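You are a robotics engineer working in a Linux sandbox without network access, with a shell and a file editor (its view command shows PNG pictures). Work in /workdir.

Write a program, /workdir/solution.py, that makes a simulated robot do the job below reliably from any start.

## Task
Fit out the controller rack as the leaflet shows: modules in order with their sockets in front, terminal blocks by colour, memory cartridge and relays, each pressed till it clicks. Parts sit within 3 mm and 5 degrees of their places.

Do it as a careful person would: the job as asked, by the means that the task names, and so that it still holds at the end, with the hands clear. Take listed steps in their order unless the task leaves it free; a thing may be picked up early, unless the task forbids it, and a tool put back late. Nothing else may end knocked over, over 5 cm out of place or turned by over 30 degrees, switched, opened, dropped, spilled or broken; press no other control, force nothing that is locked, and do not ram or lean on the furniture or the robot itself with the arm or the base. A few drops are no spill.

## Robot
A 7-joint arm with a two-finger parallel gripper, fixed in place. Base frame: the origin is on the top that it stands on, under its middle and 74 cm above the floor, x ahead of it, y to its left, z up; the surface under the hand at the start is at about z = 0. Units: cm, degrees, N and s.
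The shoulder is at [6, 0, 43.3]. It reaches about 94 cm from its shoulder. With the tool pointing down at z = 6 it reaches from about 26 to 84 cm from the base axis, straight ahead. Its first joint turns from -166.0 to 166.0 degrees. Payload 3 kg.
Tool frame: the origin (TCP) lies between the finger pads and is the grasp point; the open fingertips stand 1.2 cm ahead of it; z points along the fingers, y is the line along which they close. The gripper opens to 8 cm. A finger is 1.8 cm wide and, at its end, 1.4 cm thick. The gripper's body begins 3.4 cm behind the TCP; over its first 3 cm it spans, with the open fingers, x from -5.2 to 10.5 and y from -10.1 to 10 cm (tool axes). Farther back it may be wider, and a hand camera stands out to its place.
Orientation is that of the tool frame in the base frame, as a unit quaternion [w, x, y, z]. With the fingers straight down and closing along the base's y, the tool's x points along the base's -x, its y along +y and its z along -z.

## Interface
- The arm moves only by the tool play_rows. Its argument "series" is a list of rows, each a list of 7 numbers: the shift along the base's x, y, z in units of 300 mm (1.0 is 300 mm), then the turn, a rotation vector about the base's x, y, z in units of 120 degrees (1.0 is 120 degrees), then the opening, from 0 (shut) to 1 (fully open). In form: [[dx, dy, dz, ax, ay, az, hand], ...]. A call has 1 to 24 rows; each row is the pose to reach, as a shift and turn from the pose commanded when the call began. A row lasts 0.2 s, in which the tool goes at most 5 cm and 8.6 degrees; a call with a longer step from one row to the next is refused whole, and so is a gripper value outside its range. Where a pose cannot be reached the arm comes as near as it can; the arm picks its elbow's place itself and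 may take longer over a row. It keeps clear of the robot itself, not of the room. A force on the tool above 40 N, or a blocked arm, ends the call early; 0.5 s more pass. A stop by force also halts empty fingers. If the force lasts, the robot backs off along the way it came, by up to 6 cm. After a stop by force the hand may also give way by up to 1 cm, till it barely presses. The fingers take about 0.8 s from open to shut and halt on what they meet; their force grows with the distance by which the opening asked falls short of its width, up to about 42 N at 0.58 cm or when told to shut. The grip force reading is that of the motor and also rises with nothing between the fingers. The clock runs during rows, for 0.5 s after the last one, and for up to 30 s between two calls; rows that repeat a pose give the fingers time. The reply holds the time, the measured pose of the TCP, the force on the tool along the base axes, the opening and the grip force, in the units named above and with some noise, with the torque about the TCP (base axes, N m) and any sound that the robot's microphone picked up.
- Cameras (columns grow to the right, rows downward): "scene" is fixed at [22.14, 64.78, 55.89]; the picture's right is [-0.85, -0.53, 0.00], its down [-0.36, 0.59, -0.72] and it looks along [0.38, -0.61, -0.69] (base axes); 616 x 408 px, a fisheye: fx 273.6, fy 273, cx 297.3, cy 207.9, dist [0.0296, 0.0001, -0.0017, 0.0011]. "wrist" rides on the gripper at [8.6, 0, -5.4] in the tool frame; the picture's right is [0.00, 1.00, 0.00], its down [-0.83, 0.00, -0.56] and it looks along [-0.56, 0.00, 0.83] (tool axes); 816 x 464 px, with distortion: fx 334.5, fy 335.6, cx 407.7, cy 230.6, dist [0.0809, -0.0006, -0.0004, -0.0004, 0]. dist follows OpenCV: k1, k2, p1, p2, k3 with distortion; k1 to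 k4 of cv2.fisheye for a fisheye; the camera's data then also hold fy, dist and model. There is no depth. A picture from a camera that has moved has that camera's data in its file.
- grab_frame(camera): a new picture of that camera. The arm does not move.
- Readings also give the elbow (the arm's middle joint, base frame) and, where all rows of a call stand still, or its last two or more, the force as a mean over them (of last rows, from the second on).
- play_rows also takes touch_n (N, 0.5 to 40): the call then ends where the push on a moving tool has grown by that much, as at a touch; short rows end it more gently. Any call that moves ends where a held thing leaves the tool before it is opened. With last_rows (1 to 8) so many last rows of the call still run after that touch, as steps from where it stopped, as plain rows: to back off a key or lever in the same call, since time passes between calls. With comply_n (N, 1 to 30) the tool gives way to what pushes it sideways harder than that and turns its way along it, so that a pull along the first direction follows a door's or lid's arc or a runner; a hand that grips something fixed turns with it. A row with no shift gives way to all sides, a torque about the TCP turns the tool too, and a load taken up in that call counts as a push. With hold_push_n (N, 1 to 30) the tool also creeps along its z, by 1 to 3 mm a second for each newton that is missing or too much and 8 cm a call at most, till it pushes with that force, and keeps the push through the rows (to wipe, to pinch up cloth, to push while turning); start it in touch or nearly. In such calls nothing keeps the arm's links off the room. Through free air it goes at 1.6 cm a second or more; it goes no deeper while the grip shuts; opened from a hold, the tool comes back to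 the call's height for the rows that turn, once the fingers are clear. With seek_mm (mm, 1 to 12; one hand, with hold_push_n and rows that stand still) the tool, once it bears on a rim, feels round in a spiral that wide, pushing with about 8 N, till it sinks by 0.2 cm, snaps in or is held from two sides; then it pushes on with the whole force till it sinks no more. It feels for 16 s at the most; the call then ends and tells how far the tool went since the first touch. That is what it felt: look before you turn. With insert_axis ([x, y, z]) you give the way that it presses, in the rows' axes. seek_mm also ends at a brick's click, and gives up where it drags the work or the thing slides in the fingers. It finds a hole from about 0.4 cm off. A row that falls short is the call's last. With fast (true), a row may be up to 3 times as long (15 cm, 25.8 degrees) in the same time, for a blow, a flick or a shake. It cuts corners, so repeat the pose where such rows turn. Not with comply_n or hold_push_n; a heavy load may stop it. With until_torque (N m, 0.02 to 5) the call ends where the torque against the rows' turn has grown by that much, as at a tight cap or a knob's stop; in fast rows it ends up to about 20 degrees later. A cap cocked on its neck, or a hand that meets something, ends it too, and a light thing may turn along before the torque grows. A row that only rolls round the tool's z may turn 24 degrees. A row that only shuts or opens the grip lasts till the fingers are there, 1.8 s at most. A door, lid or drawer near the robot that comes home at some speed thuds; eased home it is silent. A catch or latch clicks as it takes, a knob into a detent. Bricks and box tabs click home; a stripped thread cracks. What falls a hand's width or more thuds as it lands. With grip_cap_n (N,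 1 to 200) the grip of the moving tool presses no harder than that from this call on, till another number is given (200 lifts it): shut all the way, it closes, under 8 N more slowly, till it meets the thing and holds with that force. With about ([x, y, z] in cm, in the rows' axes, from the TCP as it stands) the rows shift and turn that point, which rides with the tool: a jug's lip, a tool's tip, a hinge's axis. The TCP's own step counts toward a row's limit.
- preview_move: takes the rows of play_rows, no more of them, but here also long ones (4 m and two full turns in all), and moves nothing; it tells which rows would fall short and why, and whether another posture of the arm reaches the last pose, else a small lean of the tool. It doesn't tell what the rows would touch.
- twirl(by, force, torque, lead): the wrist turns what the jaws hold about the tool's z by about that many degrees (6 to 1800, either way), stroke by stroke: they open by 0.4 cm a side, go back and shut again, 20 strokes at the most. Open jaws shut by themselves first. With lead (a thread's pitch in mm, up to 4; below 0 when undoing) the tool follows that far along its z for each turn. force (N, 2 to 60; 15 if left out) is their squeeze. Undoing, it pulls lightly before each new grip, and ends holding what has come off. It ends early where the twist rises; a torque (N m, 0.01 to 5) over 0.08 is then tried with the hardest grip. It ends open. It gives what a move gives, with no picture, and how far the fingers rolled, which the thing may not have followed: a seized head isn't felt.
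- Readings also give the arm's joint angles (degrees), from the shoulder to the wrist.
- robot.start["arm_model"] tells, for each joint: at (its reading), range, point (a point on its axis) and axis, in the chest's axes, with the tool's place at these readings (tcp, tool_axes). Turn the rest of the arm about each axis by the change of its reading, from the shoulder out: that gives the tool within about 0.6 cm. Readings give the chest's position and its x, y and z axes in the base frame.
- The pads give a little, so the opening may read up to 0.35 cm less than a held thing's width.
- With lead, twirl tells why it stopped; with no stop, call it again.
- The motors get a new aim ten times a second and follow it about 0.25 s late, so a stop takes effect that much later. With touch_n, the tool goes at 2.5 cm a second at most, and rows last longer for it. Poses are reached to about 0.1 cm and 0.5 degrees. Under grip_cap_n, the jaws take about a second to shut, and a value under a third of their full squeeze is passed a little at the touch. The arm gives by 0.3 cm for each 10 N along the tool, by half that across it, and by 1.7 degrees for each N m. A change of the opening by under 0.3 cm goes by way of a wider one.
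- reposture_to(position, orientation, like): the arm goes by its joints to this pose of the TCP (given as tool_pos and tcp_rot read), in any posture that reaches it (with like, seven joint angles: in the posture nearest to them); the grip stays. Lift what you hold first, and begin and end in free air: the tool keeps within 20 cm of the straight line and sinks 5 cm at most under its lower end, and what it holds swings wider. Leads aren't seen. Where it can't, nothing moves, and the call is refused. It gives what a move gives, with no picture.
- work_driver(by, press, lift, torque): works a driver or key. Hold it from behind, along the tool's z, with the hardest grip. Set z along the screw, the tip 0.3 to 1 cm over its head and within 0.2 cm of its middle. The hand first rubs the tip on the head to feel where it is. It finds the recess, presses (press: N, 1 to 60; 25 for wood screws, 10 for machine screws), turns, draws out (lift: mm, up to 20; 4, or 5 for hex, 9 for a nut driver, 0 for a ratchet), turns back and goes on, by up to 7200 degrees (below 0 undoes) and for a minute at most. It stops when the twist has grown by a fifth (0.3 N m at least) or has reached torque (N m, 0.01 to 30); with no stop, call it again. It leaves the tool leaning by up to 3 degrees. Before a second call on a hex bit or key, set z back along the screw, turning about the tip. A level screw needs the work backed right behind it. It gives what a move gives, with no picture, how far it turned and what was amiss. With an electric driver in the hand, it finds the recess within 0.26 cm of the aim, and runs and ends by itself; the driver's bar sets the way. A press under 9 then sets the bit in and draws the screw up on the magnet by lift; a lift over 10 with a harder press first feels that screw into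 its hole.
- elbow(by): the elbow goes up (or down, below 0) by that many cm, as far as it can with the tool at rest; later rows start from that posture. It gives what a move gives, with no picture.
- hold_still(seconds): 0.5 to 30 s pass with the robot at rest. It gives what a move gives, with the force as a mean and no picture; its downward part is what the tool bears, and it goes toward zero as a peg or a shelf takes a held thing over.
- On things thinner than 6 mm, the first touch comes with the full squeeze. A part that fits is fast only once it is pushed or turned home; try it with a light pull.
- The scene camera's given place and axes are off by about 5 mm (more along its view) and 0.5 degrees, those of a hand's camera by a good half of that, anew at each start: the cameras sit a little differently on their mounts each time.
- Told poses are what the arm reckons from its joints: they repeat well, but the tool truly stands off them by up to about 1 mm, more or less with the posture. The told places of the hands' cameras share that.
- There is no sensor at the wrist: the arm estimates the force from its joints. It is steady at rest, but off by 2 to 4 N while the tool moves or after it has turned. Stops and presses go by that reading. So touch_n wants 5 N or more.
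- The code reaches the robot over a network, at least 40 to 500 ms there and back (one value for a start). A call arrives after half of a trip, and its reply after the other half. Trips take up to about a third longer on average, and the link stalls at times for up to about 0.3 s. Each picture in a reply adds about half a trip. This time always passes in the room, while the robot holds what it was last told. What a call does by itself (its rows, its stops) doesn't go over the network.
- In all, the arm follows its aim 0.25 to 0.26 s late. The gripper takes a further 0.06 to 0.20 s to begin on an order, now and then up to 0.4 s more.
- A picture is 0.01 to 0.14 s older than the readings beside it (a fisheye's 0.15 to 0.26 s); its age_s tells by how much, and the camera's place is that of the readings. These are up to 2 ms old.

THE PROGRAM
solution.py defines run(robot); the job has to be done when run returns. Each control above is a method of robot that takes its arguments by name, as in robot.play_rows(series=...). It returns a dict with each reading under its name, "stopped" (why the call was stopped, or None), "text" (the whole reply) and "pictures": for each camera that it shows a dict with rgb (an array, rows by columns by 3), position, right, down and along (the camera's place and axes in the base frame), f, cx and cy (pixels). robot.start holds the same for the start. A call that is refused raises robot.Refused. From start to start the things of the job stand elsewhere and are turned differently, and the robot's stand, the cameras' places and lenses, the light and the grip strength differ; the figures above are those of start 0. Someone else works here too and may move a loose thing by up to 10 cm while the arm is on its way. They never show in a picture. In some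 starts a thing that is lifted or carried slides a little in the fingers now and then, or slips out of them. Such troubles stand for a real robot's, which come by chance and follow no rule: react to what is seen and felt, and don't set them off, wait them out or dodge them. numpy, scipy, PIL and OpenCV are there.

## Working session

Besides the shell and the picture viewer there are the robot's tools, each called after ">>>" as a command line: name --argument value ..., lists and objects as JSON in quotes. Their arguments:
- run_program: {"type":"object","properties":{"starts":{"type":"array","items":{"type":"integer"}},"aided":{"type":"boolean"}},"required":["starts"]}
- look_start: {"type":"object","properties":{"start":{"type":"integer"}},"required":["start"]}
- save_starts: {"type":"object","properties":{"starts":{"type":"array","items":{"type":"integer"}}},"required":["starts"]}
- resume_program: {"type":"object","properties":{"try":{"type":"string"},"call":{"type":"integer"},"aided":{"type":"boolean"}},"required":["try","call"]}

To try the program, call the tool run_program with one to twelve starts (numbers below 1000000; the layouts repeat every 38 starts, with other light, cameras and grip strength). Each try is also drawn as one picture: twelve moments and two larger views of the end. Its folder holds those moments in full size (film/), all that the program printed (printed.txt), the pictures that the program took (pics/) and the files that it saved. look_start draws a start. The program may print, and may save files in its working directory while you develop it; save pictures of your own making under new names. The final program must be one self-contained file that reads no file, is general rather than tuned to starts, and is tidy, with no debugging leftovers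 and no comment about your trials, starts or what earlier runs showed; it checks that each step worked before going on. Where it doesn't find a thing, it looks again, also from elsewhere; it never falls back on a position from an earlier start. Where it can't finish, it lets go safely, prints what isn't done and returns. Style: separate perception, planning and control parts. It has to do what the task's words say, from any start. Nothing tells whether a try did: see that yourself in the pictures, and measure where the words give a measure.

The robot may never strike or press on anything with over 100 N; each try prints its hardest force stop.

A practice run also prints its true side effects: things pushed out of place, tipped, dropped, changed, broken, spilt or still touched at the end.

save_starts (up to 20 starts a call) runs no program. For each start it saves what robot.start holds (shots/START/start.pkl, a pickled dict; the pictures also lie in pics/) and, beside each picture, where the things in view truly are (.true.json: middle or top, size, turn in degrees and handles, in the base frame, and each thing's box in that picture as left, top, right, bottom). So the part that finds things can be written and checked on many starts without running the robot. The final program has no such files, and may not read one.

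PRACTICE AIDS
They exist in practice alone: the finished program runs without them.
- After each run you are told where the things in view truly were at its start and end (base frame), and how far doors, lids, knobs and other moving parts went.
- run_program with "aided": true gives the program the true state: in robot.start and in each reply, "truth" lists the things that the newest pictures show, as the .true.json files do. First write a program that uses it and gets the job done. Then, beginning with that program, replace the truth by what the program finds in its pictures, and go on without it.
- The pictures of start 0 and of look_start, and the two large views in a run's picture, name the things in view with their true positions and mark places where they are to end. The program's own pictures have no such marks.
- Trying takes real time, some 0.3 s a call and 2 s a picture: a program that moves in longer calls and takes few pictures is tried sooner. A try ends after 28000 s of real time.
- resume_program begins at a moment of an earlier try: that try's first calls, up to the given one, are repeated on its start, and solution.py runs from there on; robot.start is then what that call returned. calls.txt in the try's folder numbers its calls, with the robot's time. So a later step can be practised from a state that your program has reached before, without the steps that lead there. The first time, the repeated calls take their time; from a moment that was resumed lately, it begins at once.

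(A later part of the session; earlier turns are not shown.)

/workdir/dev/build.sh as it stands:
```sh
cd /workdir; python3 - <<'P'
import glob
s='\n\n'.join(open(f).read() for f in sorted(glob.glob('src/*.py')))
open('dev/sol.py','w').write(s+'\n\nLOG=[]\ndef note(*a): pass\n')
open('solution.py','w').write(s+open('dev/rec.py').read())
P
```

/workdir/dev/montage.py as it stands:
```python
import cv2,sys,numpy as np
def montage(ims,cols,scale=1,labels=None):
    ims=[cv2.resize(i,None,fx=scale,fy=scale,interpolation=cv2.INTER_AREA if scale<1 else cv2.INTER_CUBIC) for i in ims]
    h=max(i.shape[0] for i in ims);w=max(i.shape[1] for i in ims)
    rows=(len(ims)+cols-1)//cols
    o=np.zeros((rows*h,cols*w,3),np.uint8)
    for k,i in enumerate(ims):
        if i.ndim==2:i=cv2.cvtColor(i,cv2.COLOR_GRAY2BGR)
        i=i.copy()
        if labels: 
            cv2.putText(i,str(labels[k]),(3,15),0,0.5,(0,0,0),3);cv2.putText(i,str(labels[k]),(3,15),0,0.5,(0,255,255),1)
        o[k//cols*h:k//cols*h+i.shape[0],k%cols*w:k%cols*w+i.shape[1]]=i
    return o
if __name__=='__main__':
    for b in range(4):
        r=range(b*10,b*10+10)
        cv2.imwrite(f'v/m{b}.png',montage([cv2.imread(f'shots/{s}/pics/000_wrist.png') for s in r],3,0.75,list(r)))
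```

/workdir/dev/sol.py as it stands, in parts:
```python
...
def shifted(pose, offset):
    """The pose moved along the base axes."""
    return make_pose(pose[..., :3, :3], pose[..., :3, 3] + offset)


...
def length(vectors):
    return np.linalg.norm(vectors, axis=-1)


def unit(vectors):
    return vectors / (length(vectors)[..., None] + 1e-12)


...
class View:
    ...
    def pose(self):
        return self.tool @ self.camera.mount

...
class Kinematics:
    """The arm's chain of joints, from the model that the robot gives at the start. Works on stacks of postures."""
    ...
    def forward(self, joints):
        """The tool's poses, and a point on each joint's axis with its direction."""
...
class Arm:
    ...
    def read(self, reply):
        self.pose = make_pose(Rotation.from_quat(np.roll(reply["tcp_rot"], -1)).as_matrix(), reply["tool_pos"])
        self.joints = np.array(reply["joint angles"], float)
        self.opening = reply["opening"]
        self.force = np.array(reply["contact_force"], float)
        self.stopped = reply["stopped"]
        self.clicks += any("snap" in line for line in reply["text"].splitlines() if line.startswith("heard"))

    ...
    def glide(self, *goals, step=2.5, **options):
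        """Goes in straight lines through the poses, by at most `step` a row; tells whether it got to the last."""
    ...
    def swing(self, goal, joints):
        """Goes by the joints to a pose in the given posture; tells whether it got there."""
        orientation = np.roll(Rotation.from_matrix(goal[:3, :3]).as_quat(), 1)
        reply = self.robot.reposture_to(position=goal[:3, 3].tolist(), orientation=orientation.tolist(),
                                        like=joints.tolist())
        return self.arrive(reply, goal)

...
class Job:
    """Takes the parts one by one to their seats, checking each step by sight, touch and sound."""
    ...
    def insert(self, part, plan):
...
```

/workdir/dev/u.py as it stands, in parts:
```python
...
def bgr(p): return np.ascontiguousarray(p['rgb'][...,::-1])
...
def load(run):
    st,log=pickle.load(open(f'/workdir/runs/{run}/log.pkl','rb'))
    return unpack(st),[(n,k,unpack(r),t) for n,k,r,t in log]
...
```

```bash
cd /workdir; head -30 runs/011_start8/debug.txt | cut -c1-260; echo; head -12 runs/011_start27/debug.txt | cut -c1-260; echo; grep -h -B2 -A3 "refused rep" runs/011_start4/debug.txt runs/011_start36/debug.txt | cut -c1-260
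```

```text
   [1 refused reposture_to: it found no way there; nothing moved]
refused [-8.72 32.47 24.1 ] [18.15 49.73 37.3 ] [ 83.  -3.  -0. 133. -33.  52. -76.]
   [5 play_rows: out of reach, approached as far as the arm can: row 4 (row 4: the arm would meet the robot's body; short by 1.2 cm and 6.0 degrees)]
   [6 refused reposture_to: it found no way there; nothing moved]
refused [-5.41 40.92 38.39] [18.24 50.55 37.3 ] [ 84.   2.  -0. 126. -29.  60. -65.]
   [8 refused reposture_to: it found no way there; nothing moved]
refused [-7.59 37.78 46.87] [18.28 48.92 37.3 ] [ 81.  -7.  -0. 139. -35.  43. -89.]
   [10 refused reposture_to: it found no way there; nothing moved]
refused [-3.19 35.64 52.98] [17.79 49.75 30.4 ] [ 83.   4.  -1. 135. -38.  44. -69.]
   [11 play_rows: out of reach, approached as far as the arm can: row 1 (row 1: the arm would meet the robot's body; short by 0.4 cm and 0.0 degrees)]
   [12 refused reposture_to: it found no way there; nothing moved]
refused [-1.78 35.29 53.99] [25.97 49.73 37.13] [ 71.   0.  -0. 129. -17.  48. -97.]
   [13 play_rows: out of reach, approached as far as the arm can: row 1 (row 1: the arm would meet the robot's body; short by 1.7 cm and 4.0 degrees)]
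   [14 refused reposture_to: it found no way there; nothing moved]
refused [-1.79 35.29 53.97] [18.53 51.32 37.3 ] [ 84.   6.  -0. 120. -25.  67. -54.]
   [16 refused reposture_to: it found no way there; nothing moved]
refused [-5.59 33.97 53.55] [14.8  41.05 21.68] [ 82.   6.  -1. 148. -27.  36. -46.]
   [18 refused reposture_to: it found no way there; nothing moved]
refused [-5.14 33.21 51.43] [14.75 40.9  21.68] [ 81.   5.  -1. 150. -33.  31. -55.]
   [20 refused reposture_to: it found no way there; nothing moved]
refused [-4.53 32.21 49.71] [14.88 41.18 21.68] [ 81.   7.  -0. 145. -21.  40. -36.]
   [22 refused reposture_to: it found no way there; nothing moved]
refused [-5.97 31.81 48.24] [13.99 41.53 17.28] [ 82.  14.  -1. 146. -31.  30. -41.]
   [24 refused reposture_to: it found no way there; nothing moved]
refused [-6.27 31.6  47.06] [14.74 40.74 21.68] [ 80.   4.  -1. 152. -39.  26. -65.]
   [26 refused reposture_to: it found no way there; nothing moved]
refused [-5.68 31.12 45.61] [15.   41.28 21.68] [ 81.   8.  -0. 143. -15.  43. -27.]
   [28 refused reposture_to: it found no way there; nothing moved]
refused [-8.63 31.12 44.98] [14.26 48.86 15.89] [ 81.  23.  -0. 133.  -2.  30.  -8.]
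   [30 refused reposture_to: it found no way there; nothing moved]

   [1 refused reposture_to: it found no way there; nothing moved]
refused [-8.82 32.4  30.07] [27.79 50.58 37.37] [ 72.   2.  -0. 128. -34.  47. -85.]
   [4 play_rows: out of reach, approached as far as the arm can: row 3 (row 3: the arm would meet the robot's body; short by 1.2 cm and 5.0 degrees)]
   [5 refused reposture_to: it found no way there; nothing moved]
refused [-4.85 39.07 38.69] [27.92 51.36 37.37] [ 74.   6.  -0. 122. -31.  56. -73.]
   [7 refused reposture_to: it found no way there; nothing moved]
refused [-5.94 36.24 47.46] [27.86 49.8  37.37] [ 70.  -2.  -0. 134. -35.  38. -99.]
   [8 play_rows: out of reach, approached as far as the arm can: row 3 (row 3: the arm would meet the robot's body; short by 0.5 cm and 1.0 degrees)]
   [9 refused reposture_to: it found no way there; nothing moved]
refused [-1.34 34.57 52.28] [27.42 50.58 30.48] [ 72.   8.  -1. 130. -40.  40. -78.]
   [10 play_rows: out of reach, approached as far as the arm can: row 1 (row 1: the arm would meet the robot's body; short by 2.0 cm and 1.0 degrees)]
   [11 refused reposture_to: it found no way there; nothing moved]

   grip 2.73 2.80 [-0.02 -0.02  0.02] [-0.2 -3.1  0.6]
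deliver relay K1 2.5 True [ 37.94 -14.    12.52] [ -32.   18.    1.  165.  -22.  -10. -190.]
   [231 refused reposture_to: it found no way there; nothing moved]
refused [41.97 -7.08 25.56] [ 37.94 -14.    12.52] [ -32.   18.    1.  165.  -22.  -10. -190.]
look 235 [ 37.91 -13.91  12.52]
  slid? 1.61 1.64 0.02 0.38
--
   grip 2.74 2.80 [-0.02 -0.01  0.02] [ 2.2 -1.  -2.3]
deliver relay K2 2.8 True [38.65 35.98  7.3 ] [ 80.  48. -10. 130.  71. -23.   2.]
   [201 refused reposture_to: it found no way there; nothing moved]
refused [34.4  26.46  8.43] [38.65 35.98 11.29] [ 80.  42. -10. 130.  86. -23. -15.]
look 209 [38.61 35.97  7.27]
  slid? 1.61 1.69 0.29 11.45
```

```bash
cd /workdir; python3 - <<'P'
import pickle,numpy as np
np.set_printoptions(precision=1,suppress=True,linewidth=200)
for n in range(38):
    s=pickle.load(open(f'shots/{n}/start.pkl','rb'))
    print(n,np.array(s['tool_pos']),np.round(s['tcp_rot'],2).tolist(),np.array(s['joint angles']).round(),np.array(s['elbow']).round(),np.round(s['pictures']['scene']['position']))
print(s['arm_model'])
P
```

```text
0 [11.2 45.  31.6] [0.0, 0.0, 1.0, 0.0] [ 78.  -6.   6. 145.   1.  41.  83.] [ 6.  5. 76.] [22. 65. 56.]
1 [21.1 40.8 33.2] [0.0, 0.0, 1.0, 0.0] [ 68. -11.   1. 147.   0.  44.  69.] [ 7.  2. 76.] [ 40. -65.  56.]
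2 [51.9 21.  32.9] [-0.0, 0.0, 1.0, 0.0] [ 23.   1.   2. 134.   0.  45.  25.] [14.  4. 75.] [22. 65. 56.]
3 [16.4 40.8 33.2] [0.0, 0.0, 1.0, 0.0] [ 74. -13.   2. 149.   0.  44.  75.] [ 6.  1. 76.] [22. 50. 56.]
4 [ 45.5 -24.5  32.2] [0.0, 0.0, 1.0, 0.0] [-32.  -5.  -0. 142.   0.  43. -32.] [11. -3. 76.] [  5. -50.  56.]
5 [21.4 50.2 24.2] [0.0, 0.0, 1.0, 0.0] [ 72.  14.   1. 132.  -0.  34.  73.] [11. 15. 72.] [ 40. -50.  72.]
6 [ 50.9 -16.2  29.5] [0.0, -0.0, 1.0, 0.0] [-20.   0.  -0. 141.   0.  39. -20.] [14. -3. 75.] [40. 50. 72.]
7 [23.2 40.1 29. ] [0.0, -0.0, 1.0, 0.0] [ 64.  -5.   3. 149.   0.  37.  66.] [ 8.  5. 76.] [40. 50. 56.]
8 [-8.7 32.5 24.1] [0.0, 0.0, 1.0, 0.0] [ 42. -48.  84. 158.  67.  53.  69.] [-16.  -9.  65.] [40. 65. 56.]
9 [30.4 39.  31.3] [0.0, 0.0, 1.0, 0.0] [ 56.  -5.   2. 143.   0.  41.  58.] [ 9.  5. 76.] [  5. -65.  72.]
10 [33.8 32.3 33. ] [0.0, 0.0, 1.0, 0.0] [ 48. -12.   2. 149.   0.  43.  49.] [ 7.  1. 76.] [40. 65. 56.]
11 [48.1  6.2 30.3] [0.0, 0.0, 1.0, 0.0] [  6.  -9.   2. 150.   1.  39.   8.] [ 9.  1. 76.] [ 5. 65. 56.]
12 [47.1 30.1 27.9] [0.0, 0.0, 1.0, 0.0] [ 36.   7.   0. 135.  -0.  38.  36.] [16.  7. 74.] [40. 65. 56.]
13 [ 7.2 38.8 31.6] [0.0, 0.0, 1.0, 0.0] [ 73. -18.  16. 156.   7.  41.  83.] [ 3. -1. 76.] [22. 50. 56.]
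14 [10.2 50.9 33.3] [0.0, 0.0, 1.0, 0.0] [ 85.   1.   0. 133.   0.  46.  85.] [ 7.  9. 75.] [ 40. -50.  72.]
15 [48.3 -4.8 30.8] [0.0, 0.0, 1.0, 0.0] [  8. -10. -15. 150.  -4.  40.  -4.] [ 9. -2. 76.] [22. 65. 72.]
16 [ 7.6 39.5 25.1] [0.0, 0.0, 1.0, 0.0] [ 68.  -6.  20. 157.   4.  29.  85.] [ 5.  5. 75.] [22. 65. 56.]
17 [49.1 11.2 29.3] [0.0, 0.0, 1.0, 0.0] [ 12.  -4.   2. 147.   0.  38.  14.] [12.  2. 75.] [22. 50. 72.]
18 [18.3 44.9 24.8] [0.0, -0.0, 1.0, 0.0] [ 75.   5.   0. 144.   0.  31.  75.] [ 9. 10. 74.] [40. 50. 56.]
19 [18.1 42.5 30.1] [0.0, 0.0, 1.0, 0.0] [ 71.  -6.   3. 147.   0.  39.  74.] [ 7.  5. 76.] [ 40. -50.  72.]
20 [46.4 -0.2 31.4] [0.0, -0.0, 1.0, 0.0] [ -0. -14.   0. 153.   0.  40.  -0.] [ 7.  0. 76.] [ 5. 50. 56.]
21 [18.3 38.1 26.3] [0.0, 0.0, 1.0, 0.0] [ 71.  -7.   1. 156.   0.  31.  72.] [ 7.  4. 76.] [ 40. -50.  56.]
22 [23.1 49.  30.9] [0.0, -0.0, 1.0, 0.0] [ 71.   5.   0. 132.   0.  43.  71.] [10. 10. 74.] [40. 65. 56.]
23 [ 42.5 -24.1  26.1] [0.0, 0.0, 1.0, 0.0] [-33.  -1.   0. 149.   0.  32. -33.] [12. -4. 75.] [  5. -65.  56.]
24 [49.3 18.5 31.6] [0.0, 0.0, 1.0, 0.0] [ 22.  -3.   1. 141.   0.  42.  23.] [12.  3. 75.] [22. 50. 56.]
25 [22.7 42.9 28.9] [0.0, 0.0, 1.0, 0.0] [ 68.  -2.   1. 144.   0.  37.  69.] [ 9.  7. 75.] [ 40. -50.  56.]
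26 [51.5 21.8 29.5] [0.0, -0.0, 1.0, 0.0] [ 25.   4.   0. 136.   0.  40.  26.] [16.  5. 74.] [22. 65. 72.]
27 [-8.8 32.4 30.1] [-0.0, 0.0, 1.0, 0.0] [ 50. -50.  70. 158.  56.  60.  74.] [-14. -12.  66.] [22. 65. 56.]
28 [21.2 48.5 30.6] [0.0, 0.0, 1.0, 0.0] [ 71.   4.   2. 134.  -0.  42.  73.] [ 9. 10. 74.] [ 5. 65. 56.]
29 [ 41.  -16.7  31.1] [0.0, 0.0, 1.0, 0.0] [-26. -16.   0. 156.   0.  40. -26.] [ 5.  0. 76.] [40. 50. 56.]
30 [51.7 15.4 27.4] [0.0, 0.0, 1.0, 0.0] [ 18.   3.   0. 141.   0.  36.  19.] [16.  3. 74.] [40. 50. 72.]
31 [48.5  3.  29.6] [0.0, 0.0, 1.0, 0.0] [  2.  -8.   3. 150.   1.  37.   4.] [10.  0. 76.] [ 22. -65.  72.]
32 [34.6 35.3 31.3] [0.0, 0.0, 1.0, 0.0] [ 48.  -6.   3. 144.   0.  41.  51.] [ 9.  4. 76.] [ 5. 65. 56.]
33 [-2.9 40.4 28.1] [0.0, 0.0, 1.0, 0.0] [ 56. -11.  48. 153.  14.  36.  92.] [ 0.  3. 75.] [ 40. -50.  72.]
34 [52.8 -7.1 24.1] [0.0, 0.0, 1.0, -0.0] [-12.   7.   4. 143.  -1.  30.  -8.] [18. -2. 74.] [  5. -50.  72.]
35 [13.2 46.8 31.7] [0.0, 0.0, 1.0, -0.0] [ 77.  -3.   4. 141.   0.  42.  81.] [ 7.  7. 75.] [40. 50. 56.]
36 [44.6 33.9 32.3] [0.0, 0.0, 1.0, 0.0] [ 41.   3.   0. 133.   0.  45.  41.] [13.  6. 74.] [40. 65. 56.]
37 [24.9 41.6 29.6] [0.0, 0.0, 1.0, 0.0] [ 64.  -3.   2. 145.   0.  38.  66.] [ 9.  6. 75.] [40. 65. 56.]
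{'at': [63.82, -2.93, 1.76, 144.56, 0.11, 38.36, 65.54], 'range': [[-164.0, 164.0], [-99.0, 99.0], [-164.0, 164.0], [6.0, 174.0], [-164.0, 164.0], [-33.0, 179.0], [-209.0, 119.0]], 'point': [[6.0, 0.0, 0.0], [6.0, 0.0, 0.0], [5.29, -1.45, 31.56], [8.69, 6.05, 31.98], [21.26, 33.63, 6.99], [21.26, 33.63, 6.99], [24.91, 41.63, -3.71]], 'axis': [[0.0, 0.0, 1.0], [-0.8974, 0.4412, 0.0], [-0.0225, -0.0458, 0.9987], [-0.9105, 0.4134, -0.0016], [0.2577, 0.5646, -0.7841], [-0.9099, 0.4148, -0.0004], [0.0003, -0.0001, -1.0]], 'slides': [False, False, False, False, False, False, False], 'tcp': [24.91, 41.63, -13.71], 'tool_axes': [[-1.0, 0.0008, -0.0003], [0.0008, 1.0, -0.0001], [0.0003, -0.0001, -1.0]]}
```

```bash
cd /workdir; ls runs/011_start8 runs/011_start8/film | head -40; python3 - <<'P'
import sys;sys.path.insert(0,'dev')
from u import *
st,log=load('011_start8')
for i,(n,k,r,t) in enumerate(log[:140]):
    if isinstance(r,dict) and 'joint angles' in r and (i<14 or i%12==0 or n!='play_rows'): print(i+1,n,np.round(r['tool_pos']),np.round(r['joint angles']),np.round(r['elbow']))
P
```

```text
runs/011_start8:
calls.txt
debug.txt
film
film.png
log.pkl
pics
printed.txt
solution.py

runs/011_start8/film:
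00_0s.png
01_33s.png
02_55s.png
03_91s.png
04_115s.png
05_166s.png
06_209s.png
07_292s.png
08_369s.png
09_508s.png
10_597s.png
11_695s.png
2 play_rows [-10.  35.  29.] [ 44. -49.  76. 154.  60.  59.  47.] [-16. -10.  65.]
3 play_rows [-10.  37.  33.] [ 41. -55.  72. 150.  58.  67.  21.] [-18. -10.  64.]
4 play_rows [-8. 39. 37.] [ 32. -66.  70. 145.  61.  79.  -8.] [-22.  -8.  59.]
5 play_rows [-5. 41. 38.] [ 17. -87.  68. 140.  71.  98. -35.] [-26.  -2.  48.]
7 play_rows [-8. 38. 47.] [ 26. -79.  56. 138.  58.  98. -36.] [-24.  -7.  54.]
9 play_rows [-3. 36. 53.] [ 26. -78.  47. 137.  50.  98. -50.] [-23.  -7.  56.]
11 play_rows [-2. 35. 54.] [ 25. -76.  45. 137.  48.  98. -52.] [-23.  -7.  56.]
13 play_rows [-2. 35. 54.] [ 25. -76.  46. 137.  48.  98. -52.] [-23.  -7.  56.]
25 play_rows [-6. 31. 46.] [ 30. -83.  52. 145.  52. 105.  -6.] [-24. -10.  52.]
37 play_rows [-23.  36.  48.] [ 33. -79.  56. 139.  87. 106.  53.] [-23. -11.  54.]
49 play_rows [-32.  45.  54.] [ 44. -47.  67. 130. 105.  62. 116.] [-14.  -9.  67.]
61 play_rows [-32.  46.  54.] [ 40. -51.  67. 130. 106.  66. 109.] [-16.  -9.  66.]
73 play_rows [-36.  36.  65.] [ 40. -67.  52. 128. 111.  97.  97.] [-19. -12.  60.]
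85 play_rows [-33.  41.  68.] [ 21. -77.  51. 125. 126. 111.  98.] [-24.  -5.  55.]
97 play_rows [-49.  38.  64.] [ 34. -84.  61. 102.  82.  66.  22.] [-24. -12.  51.]
109 play_rows [-20.  41.  66.] [ 41. -99.  63. 140.  61.  32. -46.] [-23. -15.  42.]
121 play_rows [-39.  41.  67.] [ 43. -84.  72. 124.  39.  10. -22.] [-22. -16.  49.]
132 reposture_to [15. 68. 27.] [78. 38.  3. 86.  7. 63. 47.] [11. 25. 63.]
133 hold_still [15. 68. 27.] [78. 38.  4. 86.  7. 63. 47.] [11. 25. 63.]
135 reposture_to [20. 30. 27.] [ 61. -11.  -3. 156.  18.  53.  30.] [ 7.  2. 76.]
136 hold_still [20. 30. 27.] [ 61. -11.  -3. 155.  18.  54.  30.] [ 7.  2. 76.]
139 reposture_to [30. 25. 11.] [ 45.  20.  -1. 161.  -7.  -2. -47.] [19. 13. 70.]
140 hold_still [30. 25. 11.] [ 45.  20.  -1. 161.  -7.  -1. -47.] [19. 13. 70.]
```

View /workdir/runs/011_start8/film.png

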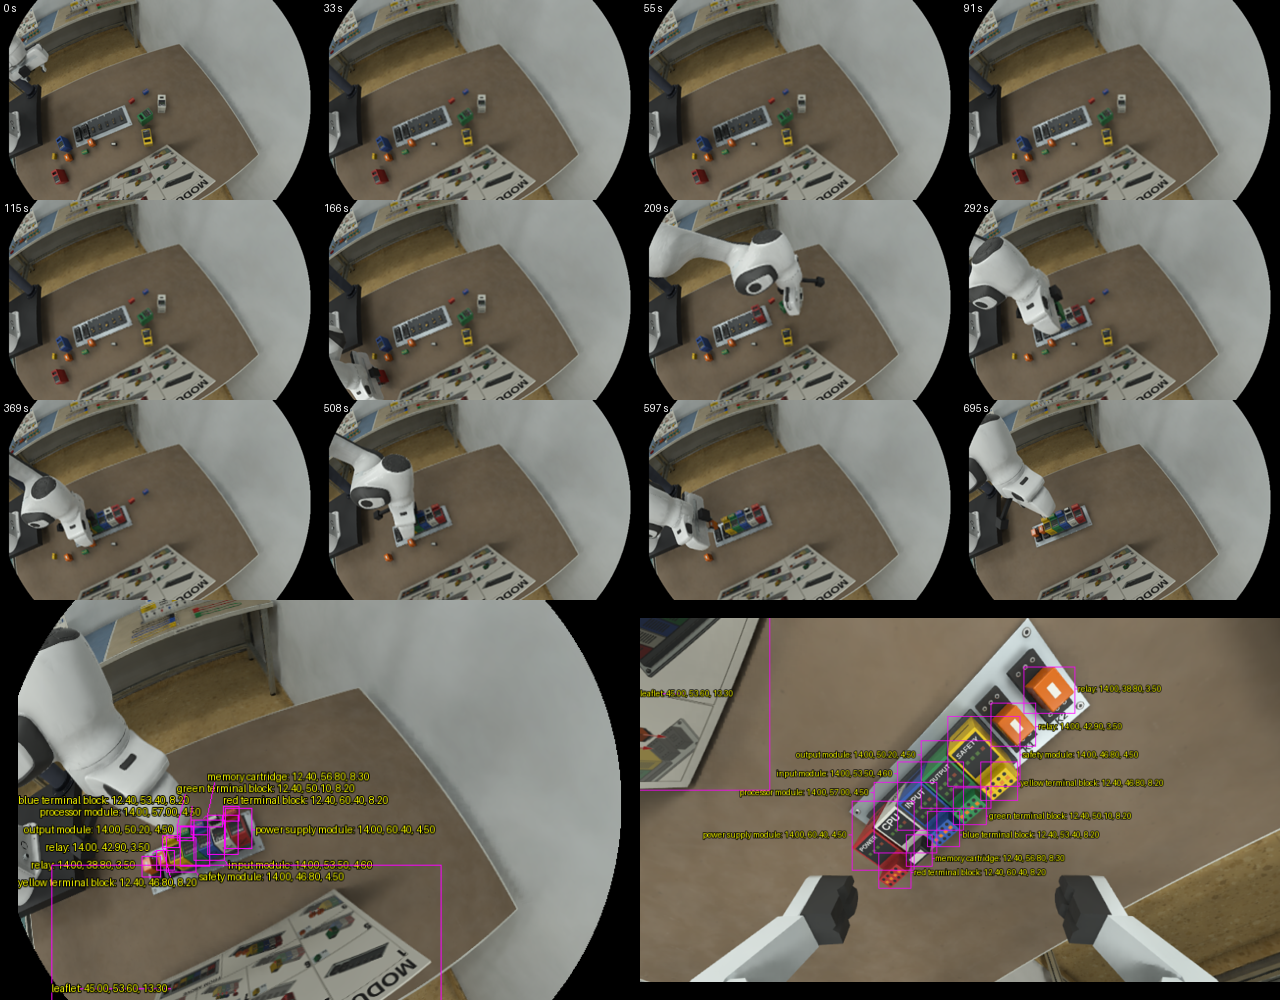

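```bash
cd /workdir; cp solution.py dev/solution_011.py; sh dev/build.sh; python3 - <<'P'
s=open('dev/sol.py').read()
s+='''
def run(robot):
    np.set_printoptions(precision=0,suppress=True,linewidth=200)
    job=Job(robot); arm=job.arm; K=job.kinematics
    goal_j=np.array([83.,-3,0,133,-33,52,-76]); goal=K.forward(goal_j[None])[0][0]
    def st(t): print(t,arm.pose[:3,3],arm.joints,(arm.stopped or '')[:70])
    def tryswing(p,j,t):
        try:
            arm.swing(p,j); st(t+' OK'); return True
        except robot.Refused as e:
            print(t,'refused'); return False
    st('start')
    for k in range(5):
        d=(goal[:3,3]-arm.pose[:3,3])
        arm.glide(shifted(arm.aim,unit(d)*min(7,length(d))),step=3); st('glide')
        if tryswing(goal,goal_j,'goal'): break
'''
open('solution.py','w').write(s)
P
```

```text
(no output)
```

>>> run_program --starts '[8,27,33]'

```text
start 8: the program ran to its end; ended at 9 s after 10 calls; force stops 0; side effects: none; picture: runs/012_start8/film.png
truly, at the start (base frame, cm): power supply module middle [29.8, 25.1, 3.1], turned -81.0 degrees; processor module middle [16.8, 78.9, 3.1], turned -116.0 degrees; input module middle [16.6, 31.4, 3.1], turned -75.0 degrees; output module middle [19.5, 70.0, 3.1], turned 13.0 degrees; safety module middle [27.8, 67.2, 3.1], turned 76.0 degrees; red terminal block middle [8.9, 67.7, 1.3], turned -73.0 degrees; blue terminal block middle [7.2, 75.4, 1.3], turned -78.0 degrees; green terminal block middle [23.0, 40.3, 1.3], turned -90.0 degrees; yellow terminal block middle [19.7, 23.3, 1.3], turned -21.0 degrees; memory cartridge middle [24.5, 53.7, 1.4], turned -113.0 degrees; relay middle [20.5, 44.8, 2.1], turned -82.0 degrees; relay middle [22.9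, 31.8, 2.1], turned 102.0 degrees
truly, at the end (base frame, cm): power supply module middle [29.8, 25.1, 3.1], turned -81.0 degrees; processor module middle [16.8, 78.9, 3.1], turned -116.0 degrees; input module middle [16.6, 31.4, 3.1], turned -75.0 degrees; output module middle [19.5, 70.0, 3.1], turned 13.0 degrees; safety module middle [27.8, 67.2, 3.1], turned 76.0 degrees; red terminal block middle [8.9, 67.7, 1.3], turned -73.0 degrees; blue terminal block middle [7.2, 75.4, 1.3], turned -78.0 degrees; green terminal block middle [23.0, 40.3, 1.3], turned -90.0 degrees; yellow terminal block middle [19.7, 23.3, 1.3], turned -21.0 degrees; memory cartridge middle [24.5, 53.7, 1.4], turned -113.0 degrees; relay middle [20.5, 44.8, 2.1], turned -82.0 degrees; relay middle [22.9, 31.8, 2.1], turned 102.0 degrees
start [-9. 32. 24.] [ 42. -48.  84. 158.  67.  53.  69.] 
glide [-4. 35. 26.] [ 29. -75.  83. 155.  78.  79.  55.] 
goal refused
glide [-4. 35. 26.] [ 29. -75.  83. 155.  78.  79.  55.] 
goal refused
glide [-4. 35. 26.] [ 29. -75.  83. 155.  78.  79.  55.] 
goal refused
glide [-4. 35. 26.] [ 29. -75.  83. 155.  78.  79.  55.] 
goal refused
glide [-4. 35. 26.] [ 29. -75.  83. 155.  78.  79.  55.] 
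goal refused

start 27: the program ran to its end; ended at 8 s after 10 calls; force stops 0; side effects: none; picture: runs/012_start27/film.png
truly, at the start (base frame, cm): power supply module middle [32.1, 23.6, 3.1], turned 32.0 degrees; processor module middle [30.0, 77.6, 3.1], turned 89.0 degrees; input module middle [35.5, 32.9, 3.1], turned -92.0 degrees; output module middle [32.6, 71.6, 3.1], turned -85.0 degrees; safety module middle [35.0, 56.3, 3.1], turned -89.0 degrees; red terminal block middle [15.4, 69.6, 1.3], turned -91.0 degrees; blue terminal block middle [16.3, 76.5, 1.3], turned 48.0 degrees; green terminal block middle [16.8, 32.5, 1.3], turned -100.0 degrees; yellow terminal block middle [12.0, 27.9, 1.3], turned -116.0 degrees; memory cartridge middle [32.1, 48.6, 1.4], turned -69.0 degrees; relay middle [35.1, 43.5, 2.1], turned -116.0 degrees; relay middle [37.3, 38.7, 2.1], turned -95.0 degrees
truly, at the end (base frame, cm): power supply module middle [32.1, 23.6, 3.1], turned 32.0 degrees; processor module middle [30.0, 77.6, 3.1], turned 89.0 degrees; input module middle [35.5, 32.9, 3.1], turned -92.0 degrees; output module middle [32.6, 71.6, 3.1], turned -85.0 degrees; safety module middle [35.0, 56.3, 3.1], turned -89.0 degrees; red terminal block middle [15.4, 69.6, 1.3], turned -91.0 degrees; blue terminal block middle [16.3, 76.5, 1.3], turned 48.0 degrees; green terminal block middle [16.8, 32.5, 1.3], turned -100.0 degrees; yellow terminal block middle [12.0, 27.9, 1.3], turned -116.0 degrees; memory cartridge middle [32.1, 48.6, 1.4], turned -69.0 degrees; relay middle [35.1, 43.5, 2.1], turned -116.0 degrees; relay middle [37.3, 38.7, 2.1], turned -95.0 degrees
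start [-9. 32. 30.] [ 50. -50.  70. 158.  56.  60.  74.] 
glide [-4. 35. 31.] [ 30. -77.  75. 153.  71.  85.  56.] 
goal refused
glide [-4. 35. 31.] [ 30. -77.  75. 153.  71.  85.  56.] 
goal refused
glide [-4. 35. 31.] [ 30. -77.  75. 153.  71.  85.  56.] 
goal refused
glide [-4. 35. 31.] [ 30. -77.  75. 153.  71.  85.  56.] 
goal refused
glide [-4. 35. 31.] [ 30. -77.  75. 153.  71.  85.  56.] 
goal refused

start 33: the program ran to its end; ended at 6 s after 2 calls; force stops 0; side effects: none; picture: runs/012_start33/film.png
truly, at the start (base frame, cm): power supply module middle [38.5, 24.0, 3.1], turned -111.0 degrees; processor module middle [34.6, 76.2, 3.1], turned -108.0 degrees; input module middle [26.8, 28.0, 3.1], turned 18.0 degrees; output module middle [26.7, 66.7, 3.1], turned -82.0 degrees; safety module middle [33.9, 62.8, 3.1], turned 9.0 degrees; red terminal block middle [16.9, 71.7, 1.3], turned -59.0 degrees; blue terminal block middle [11.3, 79.2, 1.3], turned 107.0 degrees; green terminal block middle [9.4, 39.5, 1.3], turned -112.0 degrees; yellow terminal block middle [15.2, 34.3, 1.3], turned 99.0 degrees; memory cartridge middle [33.3, 49.8, 1.4], turned 3.0 degrees; relay middle [31.8, 43.9, 2.1], turned -84.0 degrees; relay middle [33.6, 36.5, 2.1], turned 163.0 degrees
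truly, at the end (base frame, cm): power supply module middle [38.5, 24.0, 3.1], turned -111.0 degrees; processor module middle [34.6, 76.2, 3.1], turned -108.0 degrees; input module middle [26.8, 28.0, 3.1], turned 18.0 degrees; output module middle [26.7, 66.7, 3.1], turned -82.0 degrees; safety module middle [33.9, 62.8, 3.1], turned 9.0 degrees; red terminal block middle [16.9, 71.7, 1.3], turned -59.0 degrees; blue terminal block middle [11.3, 79.2, 1.3], turned 107.0 degrees; green terminal block middle [9.4, 39.5, 1.3], turned -112.0 degrees; yellow terminal block middle [15.2, 34.3, 1.3], turned 99.0 degrees; memory cartridge middle [33.3, 49.8, 1.4], turned 3.0 degrees; relay middle [31.8, 43.9, 2.1], turned -84.0 degrees; relay middle [33.6, 36.5, 2.1], turned 163.0 degrees
start [-3. 40. 28.] [ 56. -11.  48. 153.  14.  36.  92.] 
glide [ 3. 43. 31.] [ 52. -12.  43. 149.  12.  40.  85.] 
goal OK [18. 49. 37.] [ 69.  -3.  14. 133. -32.  51. -77.]
```

```bash
cd /workdir; python3 - <<'P'
import sys;sys.path.insert(0,'dev')
from u import *
ims=[]
for n in (8,27,33,13):
    s=pickle.load(open(f'shots/{n}/start.pkl','rb'))
    ims.append(cv2.resize(bgr(s['pictures']['scene']),None,fx=1.3,fy=1.3,interpolation=cv2.INTER_CUBIC))
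cv2.imwrite('v/a.png',np.vstack([np.hstack(ims[:2]),np.hstack(ims[2:])]))
st,log=load('011_start8')
for i,(n,k,r,t) in enumerate(log[:133]):
    if i>122: print(i+1,n,r if isinstance(r,str) else (np.round(r['tool_pos']),np.round(r['joint angles']),np.round(r['elbow']),r['time_s']), np.round(k.get('like',0)))
print(log[131][2]['text'])
st,log=load('011_start27')
ok=[i for i,(n,k,r,t) in enumerate(log) if n=='reposture_to' and not isinstance(r,str)][0]
for i,(n,k,r,t) in enumerate(log[:ok+1]):
    if i>ok-6: print(i+1,n,r if isinstance(r,str) else (np.round(r['tool_pos']),np.round(r['joint angles']),np.round(r['elbow']),r['time_s']), np.round(k.get('like',0)))
P
```

```text
124 reposture_to it found no way there; nothing moved [80. 38.  1. 87. 12. 57. 74.]
125 play_rows (array([-43.,  40.,  74.]), array([ 36., -88.,  64., 112.,  36.,  22.,  11.]), array([-24., -13.,  48.]), 130.5) 0
126 reposture_to it found no way there; nothing moved [80. 38.  0. 86. 11. 60. 60.]
127 play_rows (array([-44.,  38.,  79.]), array([ 32., -88.,  57., 101.,  32.,  37.,  31.]), array([-24., -11.,  49.]), 132.5) 0
128 reposture_to it found no way there; nothing moved [80. 38.  1. 87. 13. 54. 88.]
129 play_rows (array([-43.,  35.,  85.]), array([ 28., -85.,  49.,  89.,  32.,  53.,  48.]), array([-24.,  -9.,  51.]), 134.5) 0
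130 reposture_to it found no way there; nothing moved [79. 43.  1. 86. 12. 53. 72.]
131 play_rows (array([-39.,  33.,  91.]), array([ 25., -78.,  43.,  79.,  30.,  67.,  58.]), array([-23.,  -7.,  56.]), 136.6) 0
132 reposture_to (array([15., 68., 27.]), array([78., 38.,  3., 86.,  7., 63., 47.]), array([11., 25., 63.]), 141.6) [80. 38.  0. 86.  9. 63. 46.]
133 hold_still (array([15., 68., 27.]), array([78., 38.,  4., 86.,  7., 63., 47.]), array([11., 25., 63.]), 143.0) 0
time_s: 141.6
tool_pos: [15.1, 68.03, 26.97]
tcp_rot: [-0.088, -0.257, 0.962, -0.023]
contact_force: [0.9, 0.3, 1.6]
wrist_torque: [-0.08, 0.09, -0.02]
opening: 7.99
grasp_force: 0.0
joint angles: [77.8, 37.9, 3.4, 86.5, 6.7, 62.6, 47.2]
elbow: [10.98, 25.39, 63.19]
chest position: [-0.01, 0.01, 43.3]
chest axes: [[1.0, 0.0, 0.0], [0.0, 1.0, 0.0], [0.0, 0.0, 1.0]]
110 play_rows (array([-38.,  44.,  80.]), array([  15.,  -99.,   58.,  100.,  123.,    3., -208.]), array([-27.,  -2.,  43.]), 88.2) 0
111 reposture_to it found no way there; nothing moved [ 70.  31.  -0. 128.  -1.  21. -79.]
112 play_rows (array([-37.,  42.,  85.]), array([  14.,  -97.,   54.,   99.,  124.,    2., -207.]), array([-27.,  -1.,  44.]), 90.2) 0
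113 reposture_to it found no way there; nothing moved [ 70.  32.  -0. 128.  -1.  21. -94.]
114 play_rows (array([-34.,  40.,  88.]), array([  13.,  -98.,   50.,  102.,  124.,    4., -205.]), array([-27.,  -1.,  44.]), 91.7) 0
115 reposture_to (array([24., 50., 12.]), array([ 71.,  31.,  -1., 128.,   0.,  20., -65.]), array([14., 22., 66.]), 100.2) [ 70.  31.  -0. 128.  -1.  21. -64.]
```

View /workdir/v/a.png

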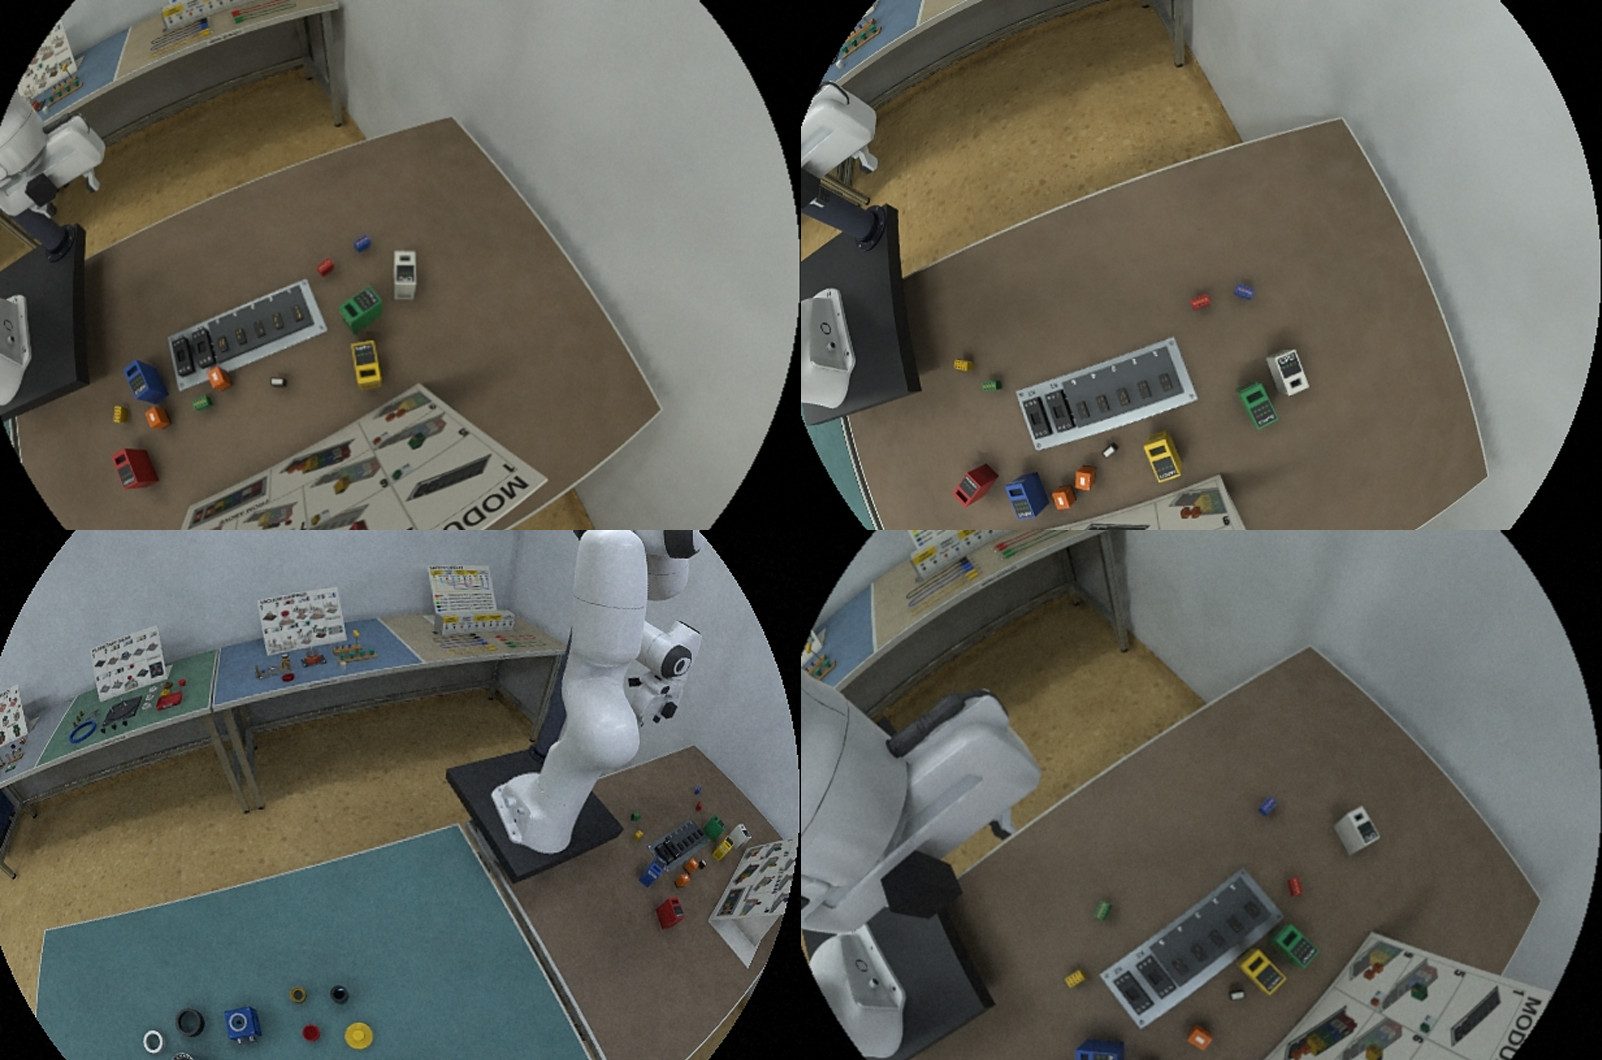

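```bash
cd /workdir; cat > dev/t12.py <<'P'
import sys;sys.path.insert(0,'dev')
from u import *
from sol import *
def ray(p,px):
    K=np.array([[p['f'],0,p['cx']],[0,p['fy'],p['cy']],[0,0,1]])
    q=cv2.fisheye.undistortPoints(np.array([[px]],float),K,np.array(p['dist'],float))[0,0]
    return q[0]*np.array(p['right'])+q[1]*np.array(p['down'])+np.array(p['along'])
for n,px in ((8,(68/1.3,245/1.3)),(27,((872-801)/1.3,228/1.3)),(33,(545/1.3,(757-530)/1.3))):
    s=pickle.load(open(f'shots/{n}/start.pkl','rb'));p=s['pictures']['scene'];r=ray(p,px);o=np.array(p['position'])
    print(n,'mast',o+r*(10-o[2])/r[2])
    K=Kinematics(s);T,P,A=K.forward(np.array([s['joint angles']],float));print(P[0].round(1).tolist())
for run in ('011_start8','011_start27'):
    st,log=load(run);K=Kinematics(st);last=None
    for i,(n,k,r,t) in enumerate(log[:133]):
        if isinstance(r,dict) and r.get('stopped') and 'body' in r['stopped']:
            j=np.array(r['joint angles'],float)
            if last is not None and abs(j-last).max()<15: continue
            last=j
            T,P,A=K.forward(j[None]);print(i+1,P[0][[2,3,4,6]].round().astype(int).tolist(),T[0,:3,3].round())
P
python3 dev/t12.py
```

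```text
8 mast [-14.187  18.455  10.   ]
[[6.0, 0.0, 43.3], [6.0, 0.0, 43.3], [-11.5, -15.5, 64.6], [-16.5, -9.0, 65.2], [-11.9, 24.2, 44.8], [-11.9, 24.2, 44.8], [-8.7, 32.5, 34.1]]
27 mast [-16.312  17.637  10.   ]
[[6.0, 0.0, 43.3], [6.0, 0.0, 43.3], [-9.4, -18.6, 63.8], [-14.1, -12.2, 65.9], [-11.2, 23.9, 50.8], [-11.2, 23.9, 50.8], [-8.8, 32.4, 40.1]]
33 mast [-13.516  16.337  10.   ]
[[6.0, 0.0, 43.3], [6.0, 0.0, 43.3], [2.6, -5.1, 74.3], [0.4, 2.8, 75.4], [-2.6, 31.6, 48.8], [-2.6, 31.6, 48.8], [-2.9, 40.4, 38.2]]
```

```bash
cd /workdir; sed -i "s/r.get('stopped') and 'body' in r\['stopped'\]/'body' in r['text']/" dev/t12.py; python3 dev/t12.py | tail -n +7; python3 - <<'P'
import sys;sys.path.insert(0,'dev')
from u import *
st,log=load('011_start8');print(repr(log[4][2]['stopped']));print(log[4][2]['text'])
ims=[]
for n in (1,5,14,19,9,31):
    s=pickle.load(open(f'shots/{n}/start.pkl','rb'))
    ims.append(bgr(s['pictures']['scene']))
cv2.imwrite('v/a.png',np.vstack([np.hstack(ims[:3]),np.hstack(ims[3:])]))
P
```

```text
5 [[-24, -9, 45], [-26, -2, 48], [-11, 33, 58], [-6, 40, 48]] [-5. 41. 38.]
11 [[-22, -13, 51], [-23, -7, 56], [-8, 25, 73], [-3, 34, 64]] [-2. 35. 54.]
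51 [[-12, -16, 64], [-15, -9, 67], [-20, 30, 64], [-24, 42, 59]] [-32.  46.  54.]
69 [[-16, -19, 55], [-19, -13, 60], [-17, 25, 71], [-25, 36, 68]] [-34.  38.  64.]
81 [[-23, -11, 49], [-25, -5, 54], [-15, 28, 73], [-24, 39, 71]] [-33.  41.  67.]
109 [[-17, -21, 38], [-23, -15, 42], [-25, 20, 60], [-23, 31, 67]] [-20.  41.  66.]
4 [[-23, -11, 46], [-26, -4, 49], [-10, 31, 59], [-5, 39, 49]] [-5. 39. 39.]
8 [[-22, -13, 50], [-23, -7, 56], [-8, 25, 72], [-2, 33, 62]] [-1. 35. 52.]
40 [[-24, -9, 47], [-25, -3, 54], [-9, 24, 77], [-10, 37, 71]] [-15.  42.  64.]
66 [[-24, -8, 47], [-25, -3, 53], [-13, 25, 79], [-16, 37, 74]] [-21.  42.  67.]
None
time_s: 8.9
tool_pos: [-5.41, 40.92, 38.39]
tcp_rot: [0.032, -0.706, 0.708, 0.005]
contact_force: [1.4, -0.3, 1.2]
wrist_torque: [-0.03, 0.25, -0.1]
opening: 7.99
grasp_force: 0.0
joint angles: [17.3, -87.3, 67.8, 140.0, 70.9, 98.2, -35.1]
elbow: [-26.29, -2.09, 47.89]
out of reach, approached as far as the arm can: row 4 (row 4: the arm would meet the robot's body; short by 1.2 cm and 6.0 degrees)
joints allow a turn about the tool's z of: [60.0, 0.0]
chest position: [-0.01, 0.01, 43.3]
chest axes: [[1.0, 0.0, 0.0], [0.0, 1.0, 0.0], [0.0, 0.0, 1.0]]
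```

View /workdir/v/a.png

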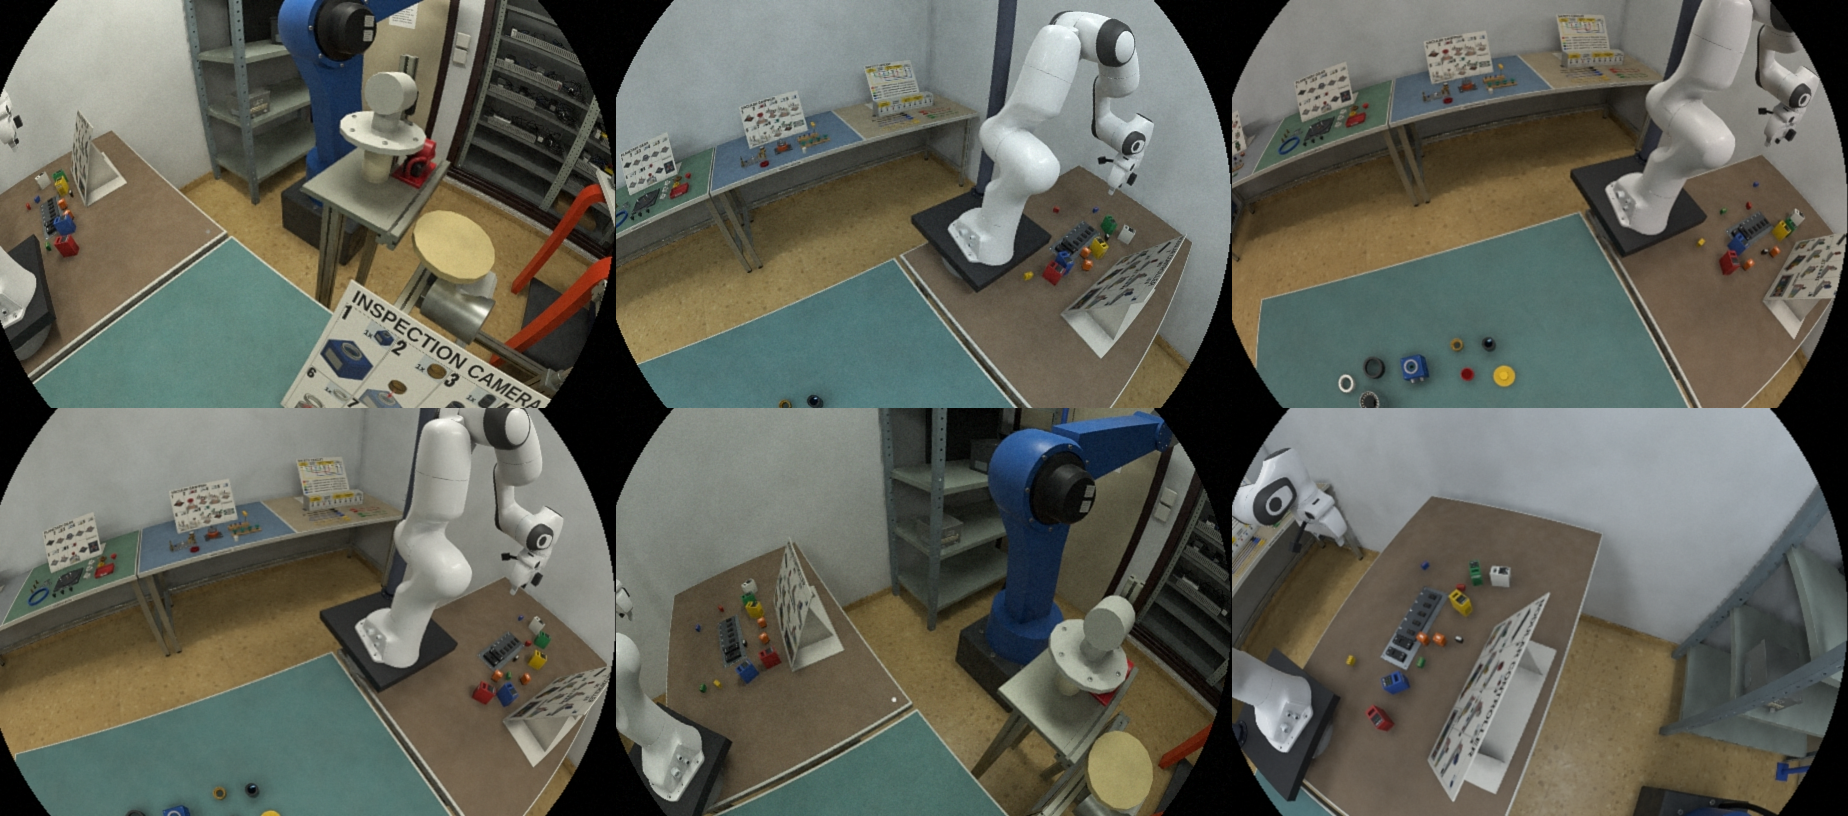

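```bash
cd /workdir; python3 - <<'P'
s=open('dev/sol.py').read()
s+='''
def run(robot):
    np.set_printoptions(precision=0,suppress=True,linewidth=200)
    job=Job(robot); arm=job.arm; K=job.kinematics
    goal_j=np.array([83.,-3,0,133,-33,52,-76]); goal=K.forward(goal_j[None])[0][0]
    def st(t): print(t,arm.pose[:3,3],arm.joints,(arm.stopped or '')[:70])
    def tryswing(p,j,t):
        try:
            arm.swing(p,j); st(t+' OK'); return True
        except robot.Refused as e:
            print(t,'refused'); return False
    st('start')
    for k in range(3):
        try:
            r=robot.elbow(by=12); arm.read(r); arm.aim=arm.pose; st('elbow'); print([l for l in r['text'].splitlines() if not l.startswith(('time','tool','tcp','wrist','open','grasp','chest','joint a'))])
        except robot.Refused as e: print('elbow refused',e)
        if tryswing(goal,goal_j,'goal'): break
'''
open('solution.py','w').write(s)
P
```

```text
(no output)
```

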